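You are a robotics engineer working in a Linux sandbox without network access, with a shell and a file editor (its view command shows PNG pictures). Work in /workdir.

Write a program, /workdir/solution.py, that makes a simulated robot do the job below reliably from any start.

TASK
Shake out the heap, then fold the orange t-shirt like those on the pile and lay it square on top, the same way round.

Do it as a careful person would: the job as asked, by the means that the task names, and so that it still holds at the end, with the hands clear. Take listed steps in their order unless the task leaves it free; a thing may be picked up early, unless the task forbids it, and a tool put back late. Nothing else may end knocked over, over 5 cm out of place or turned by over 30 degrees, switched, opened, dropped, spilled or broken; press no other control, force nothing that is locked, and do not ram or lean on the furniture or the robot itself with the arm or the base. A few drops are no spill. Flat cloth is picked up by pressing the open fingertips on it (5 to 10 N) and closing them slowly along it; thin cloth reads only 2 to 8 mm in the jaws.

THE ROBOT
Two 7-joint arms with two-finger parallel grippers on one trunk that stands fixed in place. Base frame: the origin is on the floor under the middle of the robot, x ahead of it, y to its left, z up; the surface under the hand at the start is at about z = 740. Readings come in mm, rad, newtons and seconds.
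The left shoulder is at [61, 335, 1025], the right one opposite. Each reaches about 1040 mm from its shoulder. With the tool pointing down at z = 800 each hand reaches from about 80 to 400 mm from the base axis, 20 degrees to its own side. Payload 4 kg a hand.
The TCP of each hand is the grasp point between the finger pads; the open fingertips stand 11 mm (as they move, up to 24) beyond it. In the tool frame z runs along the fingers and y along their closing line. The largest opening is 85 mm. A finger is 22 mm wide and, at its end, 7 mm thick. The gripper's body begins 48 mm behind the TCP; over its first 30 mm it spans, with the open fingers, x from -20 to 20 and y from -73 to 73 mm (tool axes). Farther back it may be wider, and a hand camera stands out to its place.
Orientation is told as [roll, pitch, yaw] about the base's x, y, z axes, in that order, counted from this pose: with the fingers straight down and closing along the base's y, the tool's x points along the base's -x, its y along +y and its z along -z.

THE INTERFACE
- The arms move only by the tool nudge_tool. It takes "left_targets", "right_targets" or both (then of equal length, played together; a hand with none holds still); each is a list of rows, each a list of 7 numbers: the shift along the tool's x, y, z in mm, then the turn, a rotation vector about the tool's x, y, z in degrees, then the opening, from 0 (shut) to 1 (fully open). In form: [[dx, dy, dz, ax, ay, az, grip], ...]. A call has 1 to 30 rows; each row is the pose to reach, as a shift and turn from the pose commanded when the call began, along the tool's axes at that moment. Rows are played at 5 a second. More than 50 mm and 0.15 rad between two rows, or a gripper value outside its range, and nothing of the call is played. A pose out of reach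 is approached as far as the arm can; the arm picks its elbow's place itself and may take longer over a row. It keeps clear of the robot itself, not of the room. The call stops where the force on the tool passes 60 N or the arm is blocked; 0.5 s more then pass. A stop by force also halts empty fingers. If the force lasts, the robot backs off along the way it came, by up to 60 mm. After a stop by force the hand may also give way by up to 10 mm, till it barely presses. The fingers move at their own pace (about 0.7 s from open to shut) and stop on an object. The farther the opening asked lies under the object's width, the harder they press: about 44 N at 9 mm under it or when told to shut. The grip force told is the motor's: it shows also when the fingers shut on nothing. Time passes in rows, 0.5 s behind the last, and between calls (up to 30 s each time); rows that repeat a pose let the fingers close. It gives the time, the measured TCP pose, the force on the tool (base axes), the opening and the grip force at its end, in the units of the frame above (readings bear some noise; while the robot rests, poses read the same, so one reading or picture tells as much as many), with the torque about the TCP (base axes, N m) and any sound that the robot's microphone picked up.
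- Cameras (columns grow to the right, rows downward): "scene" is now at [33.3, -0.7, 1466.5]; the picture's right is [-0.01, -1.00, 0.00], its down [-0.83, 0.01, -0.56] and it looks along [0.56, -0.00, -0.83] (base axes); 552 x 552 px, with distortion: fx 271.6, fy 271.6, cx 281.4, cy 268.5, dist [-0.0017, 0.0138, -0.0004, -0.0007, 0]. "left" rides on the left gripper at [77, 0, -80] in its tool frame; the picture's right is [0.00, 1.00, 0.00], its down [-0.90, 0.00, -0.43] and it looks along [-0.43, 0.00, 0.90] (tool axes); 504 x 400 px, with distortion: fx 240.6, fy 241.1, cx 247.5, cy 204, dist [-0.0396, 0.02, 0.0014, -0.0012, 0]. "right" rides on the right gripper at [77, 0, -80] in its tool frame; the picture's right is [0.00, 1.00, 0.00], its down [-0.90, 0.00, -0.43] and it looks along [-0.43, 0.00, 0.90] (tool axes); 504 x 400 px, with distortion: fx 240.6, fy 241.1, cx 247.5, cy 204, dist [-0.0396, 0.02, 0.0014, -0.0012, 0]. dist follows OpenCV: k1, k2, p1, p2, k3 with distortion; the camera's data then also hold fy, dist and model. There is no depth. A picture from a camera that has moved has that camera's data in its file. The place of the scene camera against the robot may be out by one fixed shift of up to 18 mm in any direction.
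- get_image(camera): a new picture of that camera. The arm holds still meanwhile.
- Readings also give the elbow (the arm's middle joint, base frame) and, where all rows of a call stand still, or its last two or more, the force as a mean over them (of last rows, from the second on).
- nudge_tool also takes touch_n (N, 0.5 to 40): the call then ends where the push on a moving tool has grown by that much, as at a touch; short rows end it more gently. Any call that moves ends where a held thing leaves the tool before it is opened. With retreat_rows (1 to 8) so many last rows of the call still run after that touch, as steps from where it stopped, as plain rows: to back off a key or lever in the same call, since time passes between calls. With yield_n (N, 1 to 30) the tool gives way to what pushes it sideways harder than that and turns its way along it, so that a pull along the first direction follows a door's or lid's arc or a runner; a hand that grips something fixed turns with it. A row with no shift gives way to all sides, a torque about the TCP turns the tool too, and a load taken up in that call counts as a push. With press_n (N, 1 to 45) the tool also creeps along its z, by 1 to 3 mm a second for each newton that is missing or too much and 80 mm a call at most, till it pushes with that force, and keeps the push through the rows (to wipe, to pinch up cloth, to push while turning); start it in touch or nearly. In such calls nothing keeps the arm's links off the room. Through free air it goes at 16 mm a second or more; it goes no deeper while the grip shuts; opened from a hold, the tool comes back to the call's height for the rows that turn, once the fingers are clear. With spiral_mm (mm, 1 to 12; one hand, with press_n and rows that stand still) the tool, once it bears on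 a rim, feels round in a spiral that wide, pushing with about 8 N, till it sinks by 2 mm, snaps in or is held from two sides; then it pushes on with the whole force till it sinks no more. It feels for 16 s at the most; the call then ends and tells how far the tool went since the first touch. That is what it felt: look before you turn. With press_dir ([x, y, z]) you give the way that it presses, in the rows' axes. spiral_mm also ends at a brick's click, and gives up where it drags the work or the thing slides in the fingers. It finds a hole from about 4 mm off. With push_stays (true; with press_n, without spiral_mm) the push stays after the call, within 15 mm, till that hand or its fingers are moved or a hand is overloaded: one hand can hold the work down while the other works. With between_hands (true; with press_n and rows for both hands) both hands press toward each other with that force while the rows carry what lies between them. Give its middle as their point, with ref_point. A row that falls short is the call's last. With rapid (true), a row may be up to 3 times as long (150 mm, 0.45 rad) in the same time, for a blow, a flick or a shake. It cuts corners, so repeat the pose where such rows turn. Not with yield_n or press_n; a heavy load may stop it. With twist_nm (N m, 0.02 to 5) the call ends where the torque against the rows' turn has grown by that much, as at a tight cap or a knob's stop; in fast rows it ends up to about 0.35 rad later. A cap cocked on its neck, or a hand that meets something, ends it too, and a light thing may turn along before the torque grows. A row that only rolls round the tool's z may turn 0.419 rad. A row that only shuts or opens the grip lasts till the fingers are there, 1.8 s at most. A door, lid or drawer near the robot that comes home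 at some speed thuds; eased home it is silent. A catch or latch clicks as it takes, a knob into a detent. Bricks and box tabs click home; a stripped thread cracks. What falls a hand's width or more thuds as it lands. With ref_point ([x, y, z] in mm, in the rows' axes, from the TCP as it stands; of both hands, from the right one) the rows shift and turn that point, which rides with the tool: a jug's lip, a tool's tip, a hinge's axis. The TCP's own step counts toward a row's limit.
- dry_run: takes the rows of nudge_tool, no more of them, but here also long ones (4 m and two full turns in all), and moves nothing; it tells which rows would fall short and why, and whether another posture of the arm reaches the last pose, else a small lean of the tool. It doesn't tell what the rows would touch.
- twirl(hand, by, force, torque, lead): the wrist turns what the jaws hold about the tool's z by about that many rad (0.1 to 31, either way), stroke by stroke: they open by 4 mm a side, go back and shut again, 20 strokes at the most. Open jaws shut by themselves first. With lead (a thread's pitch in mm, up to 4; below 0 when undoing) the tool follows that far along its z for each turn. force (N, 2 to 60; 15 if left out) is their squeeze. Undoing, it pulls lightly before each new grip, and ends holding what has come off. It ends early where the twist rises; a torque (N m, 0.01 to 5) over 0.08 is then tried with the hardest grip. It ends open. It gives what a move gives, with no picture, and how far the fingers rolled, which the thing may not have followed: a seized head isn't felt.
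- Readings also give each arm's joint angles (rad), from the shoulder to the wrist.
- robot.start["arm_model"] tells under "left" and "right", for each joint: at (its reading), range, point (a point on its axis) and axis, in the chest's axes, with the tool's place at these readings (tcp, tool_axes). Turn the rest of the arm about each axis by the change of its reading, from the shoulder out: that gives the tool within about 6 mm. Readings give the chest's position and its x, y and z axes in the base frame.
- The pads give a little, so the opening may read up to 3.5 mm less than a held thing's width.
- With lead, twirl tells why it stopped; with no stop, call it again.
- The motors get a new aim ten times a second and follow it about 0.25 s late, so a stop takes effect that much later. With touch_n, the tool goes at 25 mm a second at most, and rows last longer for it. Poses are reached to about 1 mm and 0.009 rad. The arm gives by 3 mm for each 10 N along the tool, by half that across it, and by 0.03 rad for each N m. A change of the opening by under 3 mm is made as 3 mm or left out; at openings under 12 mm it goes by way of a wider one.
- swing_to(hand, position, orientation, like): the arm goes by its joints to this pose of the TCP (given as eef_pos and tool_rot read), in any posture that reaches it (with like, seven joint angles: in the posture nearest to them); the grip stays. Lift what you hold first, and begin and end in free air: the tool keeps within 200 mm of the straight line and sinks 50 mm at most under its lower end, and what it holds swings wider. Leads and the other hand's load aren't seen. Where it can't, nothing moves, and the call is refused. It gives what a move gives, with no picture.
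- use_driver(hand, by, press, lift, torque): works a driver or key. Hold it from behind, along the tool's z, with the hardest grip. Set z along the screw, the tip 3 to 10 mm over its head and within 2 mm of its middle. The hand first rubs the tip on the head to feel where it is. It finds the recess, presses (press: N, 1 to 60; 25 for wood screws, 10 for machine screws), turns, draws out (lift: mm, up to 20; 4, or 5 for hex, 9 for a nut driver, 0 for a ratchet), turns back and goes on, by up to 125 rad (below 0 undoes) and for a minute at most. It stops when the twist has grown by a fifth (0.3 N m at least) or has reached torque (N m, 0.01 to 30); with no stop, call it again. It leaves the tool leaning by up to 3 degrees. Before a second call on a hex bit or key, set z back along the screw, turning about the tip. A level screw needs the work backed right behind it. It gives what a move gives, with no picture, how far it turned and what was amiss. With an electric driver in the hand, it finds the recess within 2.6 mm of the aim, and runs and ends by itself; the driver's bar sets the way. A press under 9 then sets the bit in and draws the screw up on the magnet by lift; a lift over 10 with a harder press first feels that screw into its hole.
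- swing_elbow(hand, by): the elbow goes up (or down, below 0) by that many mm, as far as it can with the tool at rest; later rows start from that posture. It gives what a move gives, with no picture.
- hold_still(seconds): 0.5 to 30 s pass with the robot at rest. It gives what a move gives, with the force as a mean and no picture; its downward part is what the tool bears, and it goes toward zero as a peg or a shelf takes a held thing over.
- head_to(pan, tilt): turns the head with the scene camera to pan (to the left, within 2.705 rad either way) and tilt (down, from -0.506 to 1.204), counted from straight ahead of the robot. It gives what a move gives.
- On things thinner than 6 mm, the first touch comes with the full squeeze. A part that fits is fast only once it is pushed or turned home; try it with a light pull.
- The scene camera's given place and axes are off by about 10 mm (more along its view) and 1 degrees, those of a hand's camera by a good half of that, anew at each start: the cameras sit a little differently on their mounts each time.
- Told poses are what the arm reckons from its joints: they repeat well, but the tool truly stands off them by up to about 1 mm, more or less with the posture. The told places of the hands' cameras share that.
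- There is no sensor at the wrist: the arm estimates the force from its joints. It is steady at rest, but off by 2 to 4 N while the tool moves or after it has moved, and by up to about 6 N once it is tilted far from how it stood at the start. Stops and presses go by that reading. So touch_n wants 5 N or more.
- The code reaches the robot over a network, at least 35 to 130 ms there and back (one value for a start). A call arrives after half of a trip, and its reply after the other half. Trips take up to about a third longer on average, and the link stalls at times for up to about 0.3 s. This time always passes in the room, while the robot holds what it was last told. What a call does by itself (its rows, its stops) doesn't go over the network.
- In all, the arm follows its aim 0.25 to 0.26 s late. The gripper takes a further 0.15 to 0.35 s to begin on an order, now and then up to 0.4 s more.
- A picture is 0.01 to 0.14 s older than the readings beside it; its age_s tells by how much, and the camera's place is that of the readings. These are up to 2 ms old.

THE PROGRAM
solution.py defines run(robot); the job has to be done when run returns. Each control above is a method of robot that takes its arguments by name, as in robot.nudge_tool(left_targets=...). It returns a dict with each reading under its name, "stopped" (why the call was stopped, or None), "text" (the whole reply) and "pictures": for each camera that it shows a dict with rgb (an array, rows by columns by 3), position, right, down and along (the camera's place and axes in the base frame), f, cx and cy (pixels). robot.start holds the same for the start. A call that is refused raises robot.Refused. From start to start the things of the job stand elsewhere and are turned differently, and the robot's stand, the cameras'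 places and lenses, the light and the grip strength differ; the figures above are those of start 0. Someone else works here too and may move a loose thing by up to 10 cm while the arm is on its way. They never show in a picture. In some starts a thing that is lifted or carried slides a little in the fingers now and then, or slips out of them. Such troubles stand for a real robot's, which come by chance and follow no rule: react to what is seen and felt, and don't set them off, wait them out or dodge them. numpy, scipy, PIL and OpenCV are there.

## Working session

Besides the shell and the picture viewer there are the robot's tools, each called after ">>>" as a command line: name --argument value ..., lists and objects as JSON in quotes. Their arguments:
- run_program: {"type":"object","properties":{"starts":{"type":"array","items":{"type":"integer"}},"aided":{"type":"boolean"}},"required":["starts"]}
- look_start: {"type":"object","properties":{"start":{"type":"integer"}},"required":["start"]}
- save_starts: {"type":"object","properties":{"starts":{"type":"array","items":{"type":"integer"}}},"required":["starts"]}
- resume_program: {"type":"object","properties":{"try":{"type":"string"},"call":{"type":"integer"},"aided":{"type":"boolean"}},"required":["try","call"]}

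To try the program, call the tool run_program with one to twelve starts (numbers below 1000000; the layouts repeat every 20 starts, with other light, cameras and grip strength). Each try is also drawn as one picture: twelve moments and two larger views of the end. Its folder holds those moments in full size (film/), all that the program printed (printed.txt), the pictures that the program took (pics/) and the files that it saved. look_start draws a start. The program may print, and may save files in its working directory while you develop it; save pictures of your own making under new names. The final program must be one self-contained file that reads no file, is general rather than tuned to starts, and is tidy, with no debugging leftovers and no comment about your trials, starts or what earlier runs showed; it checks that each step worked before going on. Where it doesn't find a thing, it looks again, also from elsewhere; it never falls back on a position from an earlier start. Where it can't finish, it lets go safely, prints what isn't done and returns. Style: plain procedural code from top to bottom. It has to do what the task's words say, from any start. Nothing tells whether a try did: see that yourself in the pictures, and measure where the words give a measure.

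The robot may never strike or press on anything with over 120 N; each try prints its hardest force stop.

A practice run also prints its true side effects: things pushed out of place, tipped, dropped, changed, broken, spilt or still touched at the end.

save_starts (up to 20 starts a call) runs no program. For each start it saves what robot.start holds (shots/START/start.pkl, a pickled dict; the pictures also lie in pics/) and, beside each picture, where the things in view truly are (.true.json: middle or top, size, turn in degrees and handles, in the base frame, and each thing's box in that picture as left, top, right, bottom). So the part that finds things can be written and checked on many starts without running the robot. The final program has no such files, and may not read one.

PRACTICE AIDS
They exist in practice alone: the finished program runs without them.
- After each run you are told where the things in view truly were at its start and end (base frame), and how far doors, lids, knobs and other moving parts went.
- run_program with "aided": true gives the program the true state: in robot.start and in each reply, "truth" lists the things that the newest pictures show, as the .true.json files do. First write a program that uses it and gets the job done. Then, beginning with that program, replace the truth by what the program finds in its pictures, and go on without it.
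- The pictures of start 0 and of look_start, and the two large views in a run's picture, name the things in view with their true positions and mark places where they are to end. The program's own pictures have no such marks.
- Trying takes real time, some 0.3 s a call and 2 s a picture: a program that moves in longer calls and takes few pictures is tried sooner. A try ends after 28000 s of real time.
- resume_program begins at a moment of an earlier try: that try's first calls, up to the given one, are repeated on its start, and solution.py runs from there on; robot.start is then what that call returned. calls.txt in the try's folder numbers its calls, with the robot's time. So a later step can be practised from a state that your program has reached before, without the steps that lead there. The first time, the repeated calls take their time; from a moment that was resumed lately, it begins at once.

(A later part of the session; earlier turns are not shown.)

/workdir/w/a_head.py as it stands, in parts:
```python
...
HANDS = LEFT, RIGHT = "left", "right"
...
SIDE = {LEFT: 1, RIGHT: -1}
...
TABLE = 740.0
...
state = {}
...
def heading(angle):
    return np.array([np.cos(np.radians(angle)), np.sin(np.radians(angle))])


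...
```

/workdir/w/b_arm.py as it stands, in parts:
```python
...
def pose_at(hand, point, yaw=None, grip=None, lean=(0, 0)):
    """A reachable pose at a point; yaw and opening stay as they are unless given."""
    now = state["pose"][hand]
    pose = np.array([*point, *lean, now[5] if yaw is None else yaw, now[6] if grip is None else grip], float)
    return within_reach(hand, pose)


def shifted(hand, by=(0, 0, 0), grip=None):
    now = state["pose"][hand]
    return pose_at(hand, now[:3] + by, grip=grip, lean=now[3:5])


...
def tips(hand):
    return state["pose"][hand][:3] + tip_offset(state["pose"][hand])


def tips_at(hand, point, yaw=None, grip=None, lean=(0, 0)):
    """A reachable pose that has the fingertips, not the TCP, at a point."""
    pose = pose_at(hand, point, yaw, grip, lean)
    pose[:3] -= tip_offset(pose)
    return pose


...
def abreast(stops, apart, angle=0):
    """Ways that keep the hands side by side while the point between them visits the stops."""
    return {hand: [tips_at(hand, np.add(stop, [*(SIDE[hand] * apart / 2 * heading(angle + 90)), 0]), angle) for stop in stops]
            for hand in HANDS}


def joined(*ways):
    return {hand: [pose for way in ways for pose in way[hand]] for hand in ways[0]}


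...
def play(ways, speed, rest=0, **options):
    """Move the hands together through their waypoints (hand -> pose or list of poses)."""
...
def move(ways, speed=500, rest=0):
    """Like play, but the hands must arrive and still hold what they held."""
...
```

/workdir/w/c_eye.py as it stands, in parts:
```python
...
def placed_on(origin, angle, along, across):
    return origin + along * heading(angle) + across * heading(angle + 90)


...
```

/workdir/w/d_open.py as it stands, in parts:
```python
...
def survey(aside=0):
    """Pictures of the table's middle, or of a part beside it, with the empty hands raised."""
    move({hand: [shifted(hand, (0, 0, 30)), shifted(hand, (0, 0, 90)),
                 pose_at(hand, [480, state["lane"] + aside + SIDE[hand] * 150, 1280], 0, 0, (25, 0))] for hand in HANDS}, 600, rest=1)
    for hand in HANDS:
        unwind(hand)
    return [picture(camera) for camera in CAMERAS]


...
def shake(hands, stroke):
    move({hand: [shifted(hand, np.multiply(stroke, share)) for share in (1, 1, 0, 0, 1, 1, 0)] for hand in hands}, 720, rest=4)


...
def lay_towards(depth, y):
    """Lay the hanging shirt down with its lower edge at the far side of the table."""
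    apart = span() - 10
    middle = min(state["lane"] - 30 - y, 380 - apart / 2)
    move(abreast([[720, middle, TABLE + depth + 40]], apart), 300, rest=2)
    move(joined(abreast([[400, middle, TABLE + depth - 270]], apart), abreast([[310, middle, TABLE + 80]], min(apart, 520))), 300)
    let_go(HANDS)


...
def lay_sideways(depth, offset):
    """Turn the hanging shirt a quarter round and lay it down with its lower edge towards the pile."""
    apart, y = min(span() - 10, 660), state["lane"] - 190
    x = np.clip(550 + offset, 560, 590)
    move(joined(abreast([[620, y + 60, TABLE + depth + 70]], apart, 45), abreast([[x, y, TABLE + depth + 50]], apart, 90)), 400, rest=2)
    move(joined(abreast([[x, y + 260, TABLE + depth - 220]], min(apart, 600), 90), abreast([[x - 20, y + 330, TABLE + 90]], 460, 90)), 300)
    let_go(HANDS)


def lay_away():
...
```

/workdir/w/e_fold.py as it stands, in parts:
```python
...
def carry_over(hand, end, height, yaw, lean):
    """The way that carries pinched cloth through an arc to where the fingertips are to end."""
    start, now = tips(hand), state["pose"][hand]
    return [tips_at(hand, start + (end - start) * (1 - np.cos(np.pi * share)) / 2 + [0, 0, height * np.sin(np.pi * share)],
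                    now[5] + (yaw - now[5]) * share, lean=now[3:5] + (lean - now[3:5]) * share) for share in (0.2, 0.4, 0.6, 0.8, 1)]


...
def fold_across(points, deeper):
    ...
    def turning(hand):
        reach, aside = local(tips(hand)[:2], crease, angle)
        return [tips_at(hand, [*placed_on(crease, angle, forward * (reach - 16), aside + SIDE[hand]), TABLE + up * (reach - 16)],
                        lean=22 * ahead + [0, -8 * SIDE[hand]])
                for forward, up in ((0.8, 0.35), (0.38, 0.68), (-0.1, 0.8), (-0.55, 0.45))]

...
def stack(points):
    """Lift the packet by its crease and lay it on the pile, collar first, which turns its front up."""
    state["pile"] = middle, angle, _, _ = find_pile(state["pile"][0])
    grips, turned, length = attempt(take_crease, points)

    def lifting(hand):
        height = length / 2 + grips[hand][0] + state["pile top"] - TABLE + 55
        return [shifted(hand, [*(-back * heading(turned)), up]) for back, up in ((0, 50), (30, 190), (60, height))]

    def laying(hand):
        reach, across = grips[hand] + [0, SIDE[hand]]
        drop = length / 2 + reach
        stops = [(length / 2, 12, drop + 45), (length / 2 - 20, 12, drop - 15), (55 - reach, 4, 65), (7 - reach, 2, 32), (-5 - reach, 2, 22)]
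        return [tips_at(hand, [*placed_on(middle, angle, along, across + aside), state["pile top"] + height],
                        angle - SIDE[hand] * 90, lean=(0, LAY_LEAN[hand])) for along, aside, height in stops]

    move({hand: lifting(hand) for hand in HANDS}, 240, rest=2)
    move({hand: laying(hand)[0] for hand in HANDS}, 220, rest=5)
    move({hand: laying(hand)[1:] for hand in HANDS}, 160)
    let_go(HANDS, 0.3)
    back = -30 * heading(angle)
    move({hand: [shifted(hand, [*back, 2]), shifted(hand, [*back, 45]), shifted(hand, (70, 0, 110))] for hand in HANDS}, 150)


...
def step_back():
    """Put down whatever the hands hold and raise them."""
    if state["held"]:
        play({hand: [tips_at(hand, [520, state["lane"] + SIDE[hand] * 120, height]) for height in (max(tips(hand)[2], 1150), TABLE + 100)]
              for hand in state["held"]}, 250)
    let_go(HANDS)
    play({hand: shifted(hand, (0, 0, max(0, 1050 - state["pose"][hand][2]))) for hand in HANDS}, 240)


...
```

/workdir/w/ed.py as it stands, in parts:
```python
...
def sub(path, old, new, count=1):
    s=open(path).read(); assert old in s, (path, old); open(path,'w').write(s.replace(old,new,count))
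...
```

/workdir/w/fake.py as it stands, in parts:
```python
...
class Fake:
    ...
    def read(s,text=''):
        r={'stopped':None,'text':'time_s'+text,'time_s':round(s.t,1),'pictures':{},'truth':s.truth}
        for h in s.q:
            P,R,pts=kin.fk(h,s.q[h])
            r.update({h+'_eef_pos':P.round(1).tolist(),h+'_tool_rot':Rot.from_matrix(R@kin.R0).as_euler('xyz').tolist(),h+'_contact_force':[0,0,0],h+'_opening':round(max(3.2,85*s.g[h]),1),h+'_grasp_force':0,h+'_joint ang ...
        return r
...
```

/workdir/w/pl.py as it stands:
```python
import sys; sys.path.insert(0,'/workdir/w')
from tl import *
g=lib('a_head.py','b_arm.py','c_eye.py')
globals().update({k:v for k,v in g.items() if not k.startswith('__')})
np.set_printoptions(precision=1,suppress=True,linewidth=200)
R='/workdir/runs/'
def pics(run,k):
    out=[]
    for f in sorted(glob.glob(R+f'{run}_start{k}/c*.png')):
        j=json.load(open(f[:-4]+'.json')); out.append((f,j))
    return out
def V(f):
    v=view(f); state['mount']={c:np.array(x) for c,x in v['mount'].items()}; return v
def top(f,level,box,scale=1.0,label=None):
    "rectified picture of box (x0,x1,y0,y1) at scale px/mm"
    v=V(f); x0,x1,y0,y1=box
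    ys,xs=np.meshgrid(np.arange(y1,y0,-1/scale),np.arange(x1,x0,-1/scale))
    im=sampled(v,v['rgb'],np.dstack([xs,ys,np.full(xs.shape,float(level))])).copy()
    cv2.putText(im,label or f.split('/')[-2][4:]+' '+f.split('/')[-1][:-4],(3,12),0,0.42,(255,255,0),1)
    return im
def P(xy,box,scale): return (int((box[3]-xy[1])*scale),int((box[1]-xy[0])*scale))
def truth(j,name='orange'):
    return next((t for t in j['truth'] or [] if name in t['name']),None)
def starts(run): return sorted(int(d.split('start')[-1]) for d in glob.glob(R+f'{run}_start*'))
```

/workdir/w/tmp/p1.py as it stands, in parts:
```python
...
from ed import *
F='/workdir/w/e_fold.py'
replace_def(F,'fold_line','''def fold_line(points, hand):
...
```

```bash
cd /workdir/w; mkdir -p old/015pre; cp a_head.py b_arm.py c_eye.py d_open.py e_fold.py old/015pre/
python3 - <<'E'
from ed import *
sub('b_arm.py','''    return {hand: [tips_at(hand, np.add(stop, [*(SIDE[hand] * apart / 2 * heading(angle + 90)), 0]), angle) for stop in stops]
            for hand in HANDS}''','''    half = np.r_[apart / 2 * heading(angle + 90), 0]
    return {hand: [tips_at(hand, stop + SIDE[hand] * half, angle) for stop in stops] for hand in HANDS}''')
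sub('d_open.py','''    move({hand: [shifted(hand, (0, 0, 30)), shifted(hand, (0, 0, 90)),
                 pose_at(hand, [480, state["lane"] + aside + SIDE[hand] * 150, 1280], 0, 0, (25, 0))] for hand in HANDS}, 600, rest=1)
''','''    y = state["lane"] + aside
    move({hand: [shifted(hand, (0, 0, 30)), shifted(hand, (0, 0, 90)),
                 pose_at(hand, [480, y + SIDE[hand] * 150, 1280], 0, 0, (25, 0))] for hand in HANDS}, 600, rest=1)
''')
sub('d_open.py','''    move({hand: [shifted(hand, np.multiply(stroke, share)) for share in (1, 1, 0, 0, 1, 1, 0)] for hand in hands}, 720, rest=4)
''','''    strokes = np.outer((1, 1, 0, 0, 1, 1, 0), stroke)
    move({hand: [shifted(hand, by) for by in strokes] for hand in hands}, 720, rest=4)
''')
sub('d_open.py','''    move(joined(abreast([[400, middle, TABLE + depth - 270]], apart), abreast([[310, middle, TABLE + 80]], min(apart, 520))), 300)
''','''    move(joined(abreast([[400, middle, TABLE + depth - 270]], apart),
                abreast([[310, middle, TABLE + 80]], min(apart, 520))), 300)
''')
sub('d_open.py','''    move(joined(abreast([[620, y + 60, TABLE + depth + 70]], apart, 45), abreast([[x, y, TABLE + depth + 50]], apart, 90)), 400, rest=2)
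    move(joined(abreast([[x, y + 260, TABLE + depth - 220]], min(apart, 600), 90), abreast([[x - 20, y + 330, TABLE + 90]], 460, 90)), 300)
''','''    move(joined(abreast([[620, y + 60, TABLE + depth + 70]], apart, 45),
                abreast([[x, y, TABLE + depth + 50]], apart, 90)), 400, rest=2)
    move(joined(abreast([[x, y + 260, TABLE + depth - 220]], min(apart, 600), 90),
                abreast([[x - 20, y + 330, TABLE + 90]], 460, 90)), 300)
''')
sub('e_fold.py','''    return [tips_at(hand, start + (end - start) * (1 - np.cos(np.pi * share)) / 2 + [0, 0, height * np.sin(np.pi * share)],
                    now[5] + (yaw - now[5]) * share, lean=now[3:5] + (lean - now[3:5]) * share) for share in (0.2, 0.4, 0.6, 0.8, 1)]
''','''    way = []
    for share in (0.2, 0.4, 0.6, 0.8, 1):
        point = start + (end - start) * (1 - np.cos(np.pi * share)) / 2 + [0, 0, height * np.sin(np.pi * share)]
        way.append(tips_at(hand, point, now[5] + (yaw - now[5]) * share, lean=now[3:5] + (lean - now[3:5]) * share))
    return way
''')
sub('e_fold.py','''        return [tips_at(hand, [*placed_on(crease, angle, forward * (reach - 16), aside + SIDE[hand]), TABLE + up * (reach - 16)],
''','''        radius = reach - 16
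        return [tips_at(hand, [*placed_on(crease, angle, forward * radius, aside + SIDE[hand]), TABLE + up * radius],
''')
sub('e_fold.py','''        stops = [(length / 2, 12, drop + 45), (length / 2 - 20, 12, drop - 15), (55 - reach, 4, 65), (7 - reach, 2, 32), (-5 - reach, 2, 22)]
''','''        stops = [(length / 2, 12, drop + 45), (length / 2 - 20, 12, drop - 15),
                 (55 - reach, 4, 65), (7 - reach, 2, 32), (-5 - reach, 2, 22)]
''')
sub('e_fold.py','''    move({hand: [shifted(hand, [*back, 2]), shifted(hand, [*back, 45]), shifted(hand, (70, 0, 110))] for hand in HANDS}, 150)
''','''    move({hand: [shifted(hand, by) for by in ([*back, 2], [*back, 45], [70, 0, 110])] for hand in HANDS}, 150)
''')
sub('e_fold.py','''        play({hand: [tips_at(hand, [520, state["lane"] + SIDE[hand] * 120, height]) for height in (max(tips(hand)[2], 1150), TABLE + 100)]
              for hand in state["held"]}, 250)
''','''        play({hand: [tips_at(hand, [520, state["lane"] + SIDE[hand] * 120, height])
                     for height in (max(tips(hand)[2], 1150), TABLE + 100)] for hand in state["held"]}, 250)
''')
s=open('b_arm.py').read(); print(repr(s[:80])); s=open('a_head.py').read(); print(repr(s[-120:]))
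E
cat > v1.py <<'E'

TRACED = "wake_up calibrate look_down find_pile find_shirt survey shake take_off_pile take_heap take_end take_lowest hold_up take_apex lay_towards take_hem lay_sideways lay_away fold_line fold_side draw_in tuck_sleeve fold_across take_crease stack faults pinch unpinch let_go find_hem lies_flat rectangle cloth_on_table beyond collar_offset step_back"
TIME_CAP = 700
_faults = faults
E
./mk a_head.py b_arm.py c_eye.py d_open.py e_fold.py keys.py v1.py dev.py; python3 tmp/f7.py 013 59 2>&1 | tail -20; tail -30 tmp/log.txt | cut -c1-220
```

```text
'\n# ---------------------------------------------------------------- arms\n\ndef to'
'(np.arctan2(vector[1], vector[0]))\n\n\ndef wrap(angle, period=360):\n    return (angle + period / 2) % period - period / 2\n'
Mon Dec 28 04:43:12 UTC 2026
[]
IndexError('list index out of range')
#46 [107.7|2] take_crease<stack |l [571, 201, 946, -10, -52, -92] F[0, 0, 0] o51.0 g0 |r [563, -40, 948, -9, -18, 88] F[0, 0, 0] o51.0 g0 rows 11 J[-0.5,0.9,-0.6] [0.6,1.0,-0.2]
  > pinch({left: [571.1 170.7 776.5  -9.5 -51.7 -91.7   0.6], right: [562.8  -9.9 778.2  -8.5 -17.8  88.3   0.6]}, {left: [-1.  0.], right: [-1.  0.]})
#47 [109.2|2] pinch<take_crease |l [571, 171, 777, -10, -52, -92] F[0, 0, 0] o51.0 g0 |r [563, -10, 778, -9, -18, 88] F[0, 0, 0] o51.0 g0 rows 4 J[-0.4,1.2,-0.6] [0.6,1.2,-0.2]
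#48 [111.9|2] pinch<take_crease |l [546, 172, 777, -10, -52, -92] F[0, 0, 0] o3.2 g0 |r [537, -9, 778, -9, -18, 88] F[0, 0, 0] o3.2 g0 rows 10 J[-0.5,1.2,-0.6] [0.6,1.2,-0.2]
  < take_crease = ({left: [133.4  80.7], right: [130.4 -85.5]}, -1.7, 347.6)
#49 [115.0|2] stack |l [486, 173, 1178, -10, -52, -92] F[0, 0, 0] o3.2 g0 |r [477, -7, 1176, 8, -5, 88] F[0, 0, 0] o3.2 g0 rows 12 J[-0.6,0.5,-0.8] [0.6,0.5,-0.2]
#50 [118.9|2] stack |l [617, -273, 1154, 0, -58, -71] F[0, 0, 0] o3.2 g0 |r [666, -450, 1154, 6, -9, 109] F[0, 0, 0] o3.2 g0 rows 16 J[0.4,1.0,-0.5] [-0.2,0.8,-0.2]
#51 [123.0|2] stack |l [324, -382, 824, 0, -58, -71] F[0, 0, 0] o3.2 g0 |r [378, -557, 826, 0, -8, 109] F[0, 0, 0] o3.2 g0 rows 17 J[0.5,1.3,-1.0] [-0.6,0.5,-0.2]
#52 [123.9|2] let_go<stack |l [324, -382, 824, 0, -58, -71] F[0, 0, 0] o25.5 g0 |r [378, -557, 826, 0, -8, 109] F[0, 0, 0] o25.5 g0 rows 1 J[0.5,1.3,-1.0] [-0.6,0.5,-0.2]
#53 [126.2|3] stack |l [394, -382, 934, 0, -58, -71] F[0, 0, 0] o25.5 g0 |r [448, -557, 936, 0, -8, 109] F[0, 0, 0] o25.5 g0 rows 8 J[0.6,1.0,-0.7] [-0.6,0.4,-0.2]
#54 [129.3|3] look_down |l [450, 250, 1150, 0, 0, 0] F[0, 0, 0] o25.5 g0 |r [393, -433, 1290, 14, 0, 0] F[0, 0, 0] o3.2 g0 rows 12 J[0.4,0.2,0.3] [-0.5,0.0,-0.2]
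  < cloth_on_table = (<22530 pts [ 292. -604.]..[ 674. -264.]>, True)
  < rectangle = ([ 477.9 -429.4], 19.3, 363.7, 266.6)
  < collar_offset = 8
#55 [131.4|3] survey |l [480, 225, 1280, 25, 0, 0] F[0, 0, 0] o3.2 g0 |r [480, -75, 1280, 25, 0, 0] F[0, 0, 0] o3.2 g0 rows 7 J[0.6,0.0,0.2] [0.2,0.3,-0.9]
#56 [138.4|3] survey |l [480, 225, 1280, 25, 0, 0] F[0, 0, 0] o3.2 g0 |r [480, -75, 1280, 25, 0, 0] F[0, 0, 0] o3.2 g0 swing_to J[0.6,0.0,0.2] [0.7,0.2,0.0]
#57 [140.3|3] look_down<take_off_pile |l [450, 250, 1150, 0, 0, 0] F[0, 0, 0] o3.2 g0 |r [393, -433, 1290, 14, 0, 0] F[0, 0, 0] o3.2 g0 rows 6 J[0.4,0.2,0.3] [0.1,-0.0,0.5]
  < cloth_on_table = (<22530 pts [ 292. -604.]..[ 674. -264.]>, True)
#58 [141.8|3] take_off_pile |r [563, -312, 991, 0, 0, 19] F[0, 0, 0] o42.5 g0 rows 4 J[0.4,0.2,0.3] [0.2,0.5,0.3]
  > pinch({right: [ 562.8 -311.9  820.6    0.     0.    18.5    0.5]}, {right: [-0.4 -0.9]})
#59 [143.3|3] pinch<take_off_pile |r [563, -312, 820, 0, 0, 19] F[0, 0, 0] o42.5 g0 rows 4 J[0.4,0.2,0.3] [0.2,0.7,0.2]
#60 [146.0|3] pinch<take_off_pile |r [570, -332, 820, 0, 0, 19] F[0, 0, 0] o3.2 g0 rows 10 J[0.4,0.2,0.3] [0.1,0.7,0.2]
#61 [148.5|3] take_off_pile |r [510, -332, 1320, 19, 0, 19] F[0, 0, 0] o3.2 g0 rows 9 J[0.4,0.2,0.3] [0.2,0.2,0.3]
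  > take_lowest(right)
#62 [151.0|3] take_lowest |l [430, 465, 1150, 0, 0, 0] F[0, 0, 0] o42.5 g0 |r [473, 143, 1558, 47, 56, 0] F[0, 0, 0] o3.2 g0 rows 9 J[0.0,0.2,0.5] [0.9,0.2,0.2]
#63 [153.9|3] shake<take_lowest |r [473, 143, 1558, 48, 57, 0] F[0, 0, 0] o3.2 g0 rows 11 J[0.0,0.2,0.5] [1.0,0.2,0.3]
#64 [156.2|3] take_lowest |l [420, 205, 1200, 8, 0, 0] F[0, 0, 0] o3.2 g0 |r [481, -186, 1257, 6, 2, 0] F[0, 0, 0] o3.2 g0 rows 8 J[0.5,0.1,0.2] [0.6,0.3,0.4]
#65 [159.3|3] step_back |r [520, -45, 864, 0, 0, 0] F[0, 0, 0] o3.2 g0 rows 12 J[0.5,0.1,0.2] [0.7,0.7,0.3]
#66 [160.2|3] let_go<step_back |l [420, 205, 1200, 8, 0, 0] F[0, 0, 0] o42.5 g0 |r [520, -45, 864, 0, 0, 0] F[0, 0, 0] o42.5 g0 rows 1 J[0.5,0.1,0.2] [0.7,0.7,0.3]
#67 [161.7|3] step_back |l [420, 205, 1200, 8, 0, 0] F[0, 0, 0] o42.5 g0 |r [520, -45, 1050, 0, 0, 0] F[0, 0, 0] o42.5 g0 rows 4 J[0.5,0.1,0.2] [0.7,0.6,0.4]
```

```bash
cd /workdir/w; python3 - <<'E'
s=open('a_head.py').read()
if not s.endswith('\n\n'): open('a_head.py','w').write(s+'\n')
E
cat > tmp/f9.py <<'E'
import sys; sys.path.insert(0,'/workdir/w')
from pl import *
G={}; exec(''.join(open('/workdir/w/'+f).read() for f in 'a_head.py b_arm.py c_eye.py d_open.py e_fold.py'.split()),G)
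st=G['state']
for run in sys.argv[1:]:
  for k in starts(run):
    A=pics(run,k)
    F=[f for f,j in A if j['who'][-2:] in (['faults','look_down'],['faults','look_at_pile'])]
    P0=[f for f,j in A if j['who'][-3:]==['stack','find_pile','look_down']]
    if not F or not P0: continue
    v0=V(P0[0]); st['mount']=state['mount']; st['pile top']=779
    st['pile']=G['rectangle'](G['cloth_on_table']([v0],G['teal'],779)[0],0)
    v=V(F[0]); G['look_down']=lambda s:[v]
    pts,_=G['cloth_on_table']([v],level=799); m,a,_,_=G['rectangle'](pts,st['pile'][1])
    print(run,k,G['faults'](),'collar %.0f'%G['collar_width'](pts,m,a))
E
python3 tmp/f9.py 013 014; ./mk a_head.py b_arm.py c_eye.py d_open.py e_fold.py; python3 -m pyflakes ../solution.py 2>&1 | head; awk 'length>126' ../solution.py; sed -n 52,66p ../solution.py
```

```text
013 40 ['it is not the size of the pile'] collar 147
013 41 ['it is not the size of the pile'] collar 148
013 42 [] collar 139
013 45 ['it is not the size of the pile', 'it does not lie square on the pile'] collar 146
013 49 [] collar 133
013 51 [] collar 148
013 55 [] collar 143
013 57 [] collar 142
013 59 [] collar 145
014 63 [] collar 147
014 64 ['it is not the size of the pile'] collar 139
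014 65 [] collar 133
014 66 ['its collar is crumpled'] collar 119
014 67 ['its collar is crumpled', 'it is not the size of the pile'] collar 87
014 68 ['its collar is crumpled'] collar 112
014 70 [] collar 144
014 72 [] collar 147
014 73 [] collar 147
014 74 [] collar 126
014 76 [] collar 144
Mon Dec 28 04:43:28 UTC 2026
python3.13: No module named pyflakes


def bearing(vector):
    return np.degrees(np.arctan2(vector[1], vector[0]))


def wrap(angle, period=360):
    return (angle + period / 2) % period - period / 2


# ---------------------------------------------------------------- arms

def tool_axes(pose):
    lean = Rotation.from_rotvec([pose[4], -pose[3], 0], degrees=True)
    return (lean * Rotation.from_euler("z", pose[5] + 180, degrees=True)).as_matrix() @ FINGERS_DOWN
```

>>> run_program --starts '[80,81,82,83,84,85,86,87,88,89,90,91]' --aided false

```text
start 80: the program ran to its end; ended at 349 s after 180 calls; force stops 0; side effects: none; picture: runs/015_start80/film.png
truly, at the start (base frame, mm): orange t-shirt middle [454.0, -54.0, 784.0], its own corners (two of the hem, then the upper outer ends) [[547.0, -47.0, 743.0], [443.0, -73.0, 742.0], [534.0, 71.0, 752.0], [522.0, -114.0, 741.0]], the middle of its top edge [344.0, -23.0, 744.0], 12% lying open; folded teal t-shirt middle [468.0, -407.0, 769.0], turned -81.0 degrees; folded black t-shirt middle [482.0, -391.0, 749.0], turned -84.0 degrees; screen spray middle [290.0, 456.0, 795.0], turned -90.0 degrees
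truly, at the end (base frame, mm): orange t-shirt middle [453.0, -409.0, 792.0], its own corners (two of the hem, then the upper outer ends) [[570.0, -303.0, 783.0], [578.0, -459.0, 795.0], [552.0, -460.0, 800.0], [489.0, -337.0, 796.0]], the middle of its top edge [639.0, -372.0, 781.0], 30% lying open; screen spray middle [290.0, 456.0, 795.0], turned -90.0 degrees
The shirt is folded and lies on the pile.

start 81: the program ran to its end; ended at 275 s after 147 calls; force stops 0; side effects: none; picture: runs/015_start81/film.png
truly, at the start (base frame, mm): orange t-shirt middle [454.0, -54.0, 784.0], its own corners (two of the hem, then the upper outer ends) [[547.0, -47.0, 743.0], [443.0, -73.0, 742.0], [534.0, 71.0, 752.0], [522.0, -114.0, 741.0]], the middle of its top edge [344.0, -23.0, 744.0], 12% lying open; folded teal t-shirt middle [409.0, -481.0, 769.0], turned -98.0 degrees; folded black t-shirt middle [425.0, -481.0, 749.0], turned -101.0 degrees
truly, at the end (base frame, mm): orange t-shirt middle [394.0, -483.0, 793.0], its own corners (two of the hem, then the upper outer ends) [[533.0, -434.0, 783.0], [503.0, -567.0, 788.0], [451.0, -516.0, 794.0], [493.0, -443.0, 794.0]], the middle of its top edge [582.0, -503.0, 781.0], 28% lying open; screen spray middle [290.0, 456.0, 795.0], turned -90.0 degrees
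The shirt is folded and lies on the pile.

start 82: the program ran to its end; ended at 275 s after 149 calls; force stops 0; side effects: none; picture: runs/015_start82/film.png
truly, at the start (base frame, mm): orange t-shirt middle [454.0, -54.0, 784.0], its own corners (two of the hem, then the upper outer ends) [[547.0, -47.0, 743.0], [443.0, -73.0, 742.0], [534.0, 71.0, 752.0], [522.0, -114.0, 741.0]], the middle of its top edge [344.0, -23.0, 744.0], 12% lying open; folded teal t-shirt middle [423.0, -502.0, 769.0], turned -99.0 degrees; folded black t-shirt middle [439.0, -501.0, 749.0], turned -101.0 degrees; green cloth middle [705.0, 453.0, 758.0], its own corners [[765.0, 550.0, 743.0], [683.0, 481.0, 741.0], [622.0, 349.0, 741.0], [777.0, 475.0, 741.0]], 22% lying open
truly, at the end (base frame, mm): orange t-shirt middle [410.0, -500.0, 793.0], its own corners (two of the hem, then the upper outer ends) [[533.0, -436.0, 791.0], [523.0, -609.0, 789.0], [481.0, -500.0, 784.0], [506.0, -478.0, 788.0]], the middle of its top edge [599.0, -534.0, 781.0], 30% lying open; screen spray middle [290.0, 456.0, 795.0], turned -90.0 degrees
The shirt is folded and lies on the pile.

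start 83: the program ran to its end; ended at 532 s after 276 calls; force stops 0; side effects: none; picture: runs/015_start83/film.png
truly, at the start (base frame, mm): orange t-shirt middle [454.0, -54.0, 784.0], its own corners (two of the hem, then the upper outer ends) [[547.0, -47.0, 743.0], [443.0, -73.0, 742.0], [534.0, 71.0, 752.0], [522.0, -114.0, 741.0]], the middle of its top edge [344.0, -23.0, 744.0], 12% lying open; folded teal t-shirt middle [493.0, -452.0, 769.0], turned -80.0 degrees; folded black t-shirt middle [507.0, -436.0, 749.0], turned -83.0 degrees
truly, at the end (base frame, mm): orange t-shirt middle [482.0, -457.0, 794.0], its own corners (two of the hem, then the upper outer ends) [[595.0, -369.0, 787.0], [616.0, -489.0, 782.0], [538.0, -527.0, 807.0], [567.0, -381.0, 789.0]], the middle of its top edge [669.0, -436.0, 781.0], 29% lying open; screen spray middle [290.0, 456.0, 795.0], turned -90.0 degrees
Starting over: its collar is not in the middle; it is not the size of the pile
The shirt is folded and lies on the pile.

start 84: the program ran to its end; ended at 499 s after 272 calls; force stops 0; side effects: none; picture: runs/015_start84/film.png
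truly, at the start (base frame, mm): orange t-shirt middle [437.0, -9.0, 784.0], its own corners (two of the hem, then the upper outer ends) [[343.0, -17.0, 743.0], [447.0, 9.0, 742.0], [356.0, -134.0, 752.0], [368.0, 50.0, 741.0]], the middle of its top edge [546.0, -41.0, 744.0], 12% lying open
truly, at the end (base frame, mm): orange t-shirt middle [470.0, -554.0, 793.0], its own corners (two of the hem, then the upper outer ends) [[601.0, -502.0, 785.0], [584.0, -612.0, 794.0], [557.0, -624.0, 802.0], [536.0, -491.0, 789.0]], the middle of its top edge [659.0, -541.0, 781.0], 29% lying open; screen spray middle [290.0, 456.0, 795.0], turned -90.0 degrees
While folding: the shirt slipped out of the fingers
Starting over: the cloth fell out of shape
While shaking out: a pinch caught no cloth
While shaking out: a pinch caught no cloth
The shirt is folded and lies on the pile.

start 85: the program ran to its end; ended at 1125 s after 542 calls; force stops 1, the hardest at 60 N; side effects: none; picture: runs/015_start85/film.png
truly, at the start (base frame, mm): orange t-shirt middle [454.0, -54.0, 784.0], its own corners (two of the hem, then the upper outer ends) [[547.0, -47.0, 743.0], [443.0, -73.0, 742.0], [534.0, 71.0, 752.0], [522.0, -114.0, 741.0]], the middle of its top edge [344.0, -23.0, 744.0], 12% lying open; folded teal t-shirt middle [430.0, -512.0, 769.0], turned -89.0 degrees; folded black t-shirt middle [447.0, -507.0, 749.0], turned -92.0 degrees
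truly, at the end (base frame, mm): orange t-shirt middle [416.0, -513.0, 794.0], its own corners (two of the hem, then the upper outer ends) [[547.0, -443.0, 786.0], [533.0, -569.0, 795.0], [491.0, -565.0, 801.0], [471.0, -459.0, 790.0]], the middle of its top edge [591.0, -521.0, 781.0], 28% lying open
Starting over: it is not the size of the pile; it does not lie square on the pile; a part of it sticks out
While shaking out: a pinch caught no cloth
While shaking out: a pinch caught no cloth
While shaking out: the cloth is not in view
The shirt is folded and lies on the pile.

start 86: the program ran to its end; ended at 1111 s after 1047 calls; force stops 0; side effects: none; picture: runs/015_start86/film.png
truly, at the start (base frame, mm): orange t-shirt middle [454.0, -54.0, 784.0], its own corners (two of the hem, then the upper outer ends) [[547.0, -47.0, 743.0], [443.0, -73.0, 742.0], [534.0, 71.0, 752.0], [522.0, -114.0, 741.0]], the middle of its top edge [344.0, -23.0, 744.0], 12% lying open; folded teal t-shirt middle [483.0, -487.0, 769.0], turned -78.0 degrees; folded black t-shirt middle [496.0, -473.0, 749.0], turned -81.0 degrees
truly, at the end (base frame, mm): orange t-shirt middle [454.0, -54.0, 784.0], its own corners (two of the hem, then the upper outer ends) [[547.0, -47.0, 743.0], [443.0, -73.0, 742.0], [534.0, 71.0, 752.0], [522.0, -114.0, 741.0]], the middle of its top edge [344.0, -23.0, 744.0], 12% lying open
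not found
While shaking out: the shirt was not found
While shaking out: the shirt was not found
While shaking out: the shirt was not found
While shaking out: the shirt was not found
While shaking out: the shirt was not found
While shaking out: the shirt was not found
While shaking out: the shirt was not found
While shaking out: the shirt was not found
While shaking out: the shirt was not found
While shaking out: the shirt was not found
While shaking out: the shirt was not found
While shaking out: the shirt was not found
While shaking out: the shirt was not found
While shaking out: the shirt was not found
While shaking out: the shirt was not found
While shaking out: the shirt was not found
While shaking out: the shirt was not found
While shaking out: the shirt was not found
While shaking out: the shirt was not found
While shaking out: the shirt was not found
While shaking out: the shirt was not found
While shaking out: the shirt was not found
While shaking out: the shirt was not found
While shaking out: the shirt was not found
While shaking out: the shirt was not found
While shaking out: the shirt was not found
While shaking out: the shirt was not found
While shaking out: the shirt was not found
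While shaking out: the shirt was not found
While shaking out: the shirt was not found
While shaking out: the shirt was not found
While shaking out: the shirt was not found
While shaking out: the shirt was not found
While shaking out: the shirt was not found
While shaking out: the shirt was not found
While shaking out: the shirt was not found
While shaking out: the shirt was not found
While shaking out: the shirt was not found
While shaking out: the shirt was not found
While shaking out: the shirt was not found
While shaking out: the shirt was not found
While shaking out: the shirt was not found
While shaking out: the shirt was not found
While shaking out: the shirt was not found
While shaking out: the shirt was not found
While shaking out: the shirt was not found
While shaking out: the shirt was not found
While shaking out: the shirt was not found
While shaking out: the shirt was not found
While shaking out: the shirt was not found
While shaking out: the shirt was not found
While shaking out: the shirt was not found
While shaking out: the shirt was not found
While shaking out: the shirt was not found
While shaking out: the shirt was not found
While shaking out: the shirt was not found
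While shaking out: the shirt was not found
Not done: the shirt would not open out

start 87: the program ran to its end; ended at 259 s after 136 calls; force stops 0; side effects: none; picture: runs/015_start87/film.png
truly, at the start (base frame, mm): orange t-shirt middle [437.0, -9.0, 784.0], its own corners (two of the hem, then the upper outer ends) [[343.0, -17.0, 743.0], [447.0, 9.0, 742.0], [356.0, -134.0, 752.0], [368.0, 50.0, 741.0]], the middle of its top edge [546.0, -41.0, 744.0], 12% lying open; folded teal t-shirt middle [497.0, -506.0, 769.0], turned -96.0 degrees
truly, at the end (base frame, mm): orange t-shirt middle [485.0, -509.0, 796.0], its own corners (two of the hem, then the upper outer ends) [[634.0, -446.0, 784.0], [577.0, -595.0, 786.0], [563.0, -537.0, 791.0], [551.0, -477.0, 806.0]], the middle of its top edge [659.0, -534.0, 781.0], 27% lying open; screen spray middle [290.0, 456.0, 795.0], turned -90.0 degrees
The shirt is folded and lies on the pile.

start 88: the program ran to its end; ended at 272 s after 145 calls; force stops 0; side effects: none; picture: runs/015_start88/film.png
truly, at the start (base frame, mm): orange t-shirt middle [454.0, -54.0, 784.0], its own corners (two of the hem, then the upper outer ends) [[547.0, -47.0, 743.0], [443.0, -73.0, 742.0], [534.0, 71.0, 752.0], [522.0, -114.0, 741.0]], the middle of its top edge [344.0, -23.0, 744.0], 12% lying open; folded teal t-shirt middle [506.0, -469.0, 769.0], turned -94.0 degrees; folded black t-shirt middle [523.0, -471.0, 749.0], turned -96.0 degrees
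truly, at the end (base frame, mm): orange t-shirt middle [495.0, -468.0, 795.0], its own corners (two of the hem, then the upper outer ends) [[618.0, -429.0, 799.0], [606.0, -577.0, 801.0], [543.0, -542.0, 807.0], [562.0, -362.0, 791.0]], the middle of its top edge [675.0, -474.0, 781.0], 28% lying open; screen spray middle [290.0, 456.0, 795.0], turned -90.0 degrees
The shirt is folded and lies on the pile.

start 89: the program ran to its end; ended at 285 s after 147 calls; force stops 0; side effects: none; picture: runs/015_start89/film.png
truly, at the start (base frame, mm): orange t-shirt middle [454.0, -54.0, 784.0], its own corners (two of the hem, then the upper outer ends) [[547.0, -47.0, 743.0], [443.0, -73.0, 742.0], [534.0, 71.0, 752.0], [522.0, -114.0, 741.0]], the middle of its top edge [344.0, -23.0, 744.0], 12% lying open; folded teal t-shirt middle [496.0, -541.0, 769.0], turned -89.0 degrees; folded black t-shirt middle [513.0, -536.0, 749.0], turned -92.0 degrees
truly, at the end (base frame, mm): orange t-shirt middle [490.0, -545.0, 794.0], its own corners (two of the hem, then the upper outer ends) [[616.0, -492.0, 788.0], [609.0, -649.0, 787.0], [545.0, -557.0, 801.0], [547.0, -463.0, 804.0]], the middle of its top edge [676.0, -542.0, 781.0], 29% lying open; screen spray middle [290.0, 456.0, 795.0], turned -90.0 degrees; putty pot middle [375.0, 483.0, 769.0], turned -90.0 degrees
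The shirt is folded and lies on the pile.

start 90: the program ran to its end; ended at 569 s after 300 calls; force stops 0; side effects: none; picture: runs/015_start90/film.png
truly, at the start (base frame, mm): orange t-shirt middle [453.0, -55.0, 784.0], its own corners (two of the hem, then the upper outer ends) [[547.0, -47.0, 743.0], [443.0, -73.0, 742.0], [534.0, 71.0, 752.0], [522.0, -114.0, 741.0]], the middle of its top edge [344.0, -23.0, 744.0], 12% lying open; putty pot middle [375.0, 483.0, 769.0], turned -90.0 degrees; screen spray middle [290.0, 456.0, 795.0], turned -90.0 degrees; green cloth middle [705.0, 453.0, 758.0], its own corners [[766.0, 549.0, 743.0], [683.0, 481.0, 741.0], [622.0, 348.0, 741.0], [777.0, 475.0, 741.0]], 22% lying open; cleaning caddy middle [383.0, 528.0, 752.0], turned -90.0 degrees
truly, at the end (base frame, mm): orange t-shirt middle [475.0, -511.0, 794.0], its own corners (two of the hem, then the upper outer ends) [[608.0, -452.0, 785.0], [597.0, -569.0, 802.0], [547.0, -629.0, 800.0], [570.0, -465.0, 799.0]], the middle of its top edge [661.0, -499.0, 781.0], 28% lying open; screen spray middle [290.0, 456.0, 795.0], turned -90.0 degrees
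Starting over: its collar is crumpled; it is not the size of the pile; it does not lie square on the pile
The shirt is folded and lies on the pile.

start 91: the program ran to its end; ended at 274 s after 147 calls; force stops 0; side effects: none; picture: runs/015_start91/film.png
truly, at the start (base frame, mm): orange t-shirt middle [454.0, -54.0, 784.0], its own corners (two of the hem, then the upper outer ends) [[547.0, -47.0, 743.0], [443.0, -73.0, 742.0], [534.0, 71.0, 752.0], [522.0, -114.0, 741.0]], the middle of its top edge [344.0, -23.0, 744.0], 12% lying open
truly, at the end (base frame, mm): orange t-shirt middle [437.0, -529.0, 793.0], its own corners (two of the hem, then the upper outer ends) [[548.0, -469.0, 796.0], [573.0, -607.0, 787.0], [514.0, -521.0, 805.0], [504.0, -426.0, 810.0]], the middle of its top edge [621.0, -512.0, 781.0], 29% lying open; screen spray middle [290.0, 456.0, 795.0], turned -90.0 degrees
The shirt is folded and lies on the pile.
```

```bash
cd /workdir/w; cat tl.py; ls ../runs/015_start86/pics | head -40; python3 - <<'E'
import cv2,glob,numpy as np
fs=sorted(glob.glob('/workdir/runs/015_start86/pics/*.png'))
print([f.split('/')[-1] for f in fs[:20]])
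ims=[cv2.resize(cv2.imread(f),(440,360)) for f in fs[:16]]
cv2.imwrite('tmp/o.png',np.vstack([np.hstack(ims[i:i+4]) for i in range(0,16,4)]))
E
```

```text
import numpy as np,cv2,json,glob,os,sys,time,pickle
G={}
def lib(*files):
    exec(''.join(open('/workdir/w/'+f).read() for f in files),G); G['state']['mount']={c:np.zeros(6) for c in G['CAMERAS']}; return G
def view(path,opening=None):
    p=json.load(open(path[:-4]+'.json')); p['rgb']=cv2.imread(path)[...,::-1].copy()
    for k in ('position','right','down','along','dist'): p[k]=np.array(p[k],float)
    p['camera']=path[:-4].split('_')[-1]
    o=p.get('opening')
    p['opening']=opening if opening is not None else o.get(p['camera'],0) if isinstance(o,dict) else 85 if o is None else o
    return p
def show(m):
    "map -> picture with x up, y left"
    return np.ascontiguousarray(np.swapaxes(m,0,1)[::-1,::-1])
def px(xy):
    c=(np.asarray(xy[:2],float)-G['MAP_CORNER'])/G['CELL']; return (int(round(G['MAP_SIZE'][1]-1-c[1])),int(round(G['MAP_SIZE'][0]-1-c[0])))
def save(path,im): cv2.imwrite(path,im[...,::-1] if im.ndim==3 else im)
def sheet(ims,cols,scale=1):
    ims=list(ims)
    while len(ims)%cols: ims.append(ims[0]*0)
    a=np.vstack([np.hstack(ims[i:i+cols]) for i in range(0,len(ims),cols)])
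    return cv2.resize(a,None,fx=scale,fy=scale,interpolation=cv2.INTER_AREA) if scale!=1 else a
000_left.json
000_left.png
000_right.json
000_right.png
000_scene.json
000_scene.png
007_left.json
007_left.png
008_right.json
008_right.png
011_left.json
011_left.png
012_right.json
012_right.png
014_left.json
014_left.png
015_right.json
015_right.png
016_scene.json
016_scene.png
018_right.json
018_right.png
022_left.json
022_left.png
023_right.json
023_right.png
024_scene.json
024_scene.png
028_left.json
028_left.png
029_right.json
029_right.png
030_scene.json
030_scene.png
034_left.json
034_left.png
035_right.json
035_right.png
036_scene.json
036_scene.png
['000_left.png', '000_right.png', '000_scene.png', '007_left.png', '008_right.png', '011_left.png', '012_right.png', '014_left.png', '015_right.png', '016_scene.png', '018_right.png', '022_left.png', '023_right.png', '024_scene.png', '028_left.png', '029_right.png', '030_scene.png', '034_left.png', '035_right.png', '036_scene.png']
```

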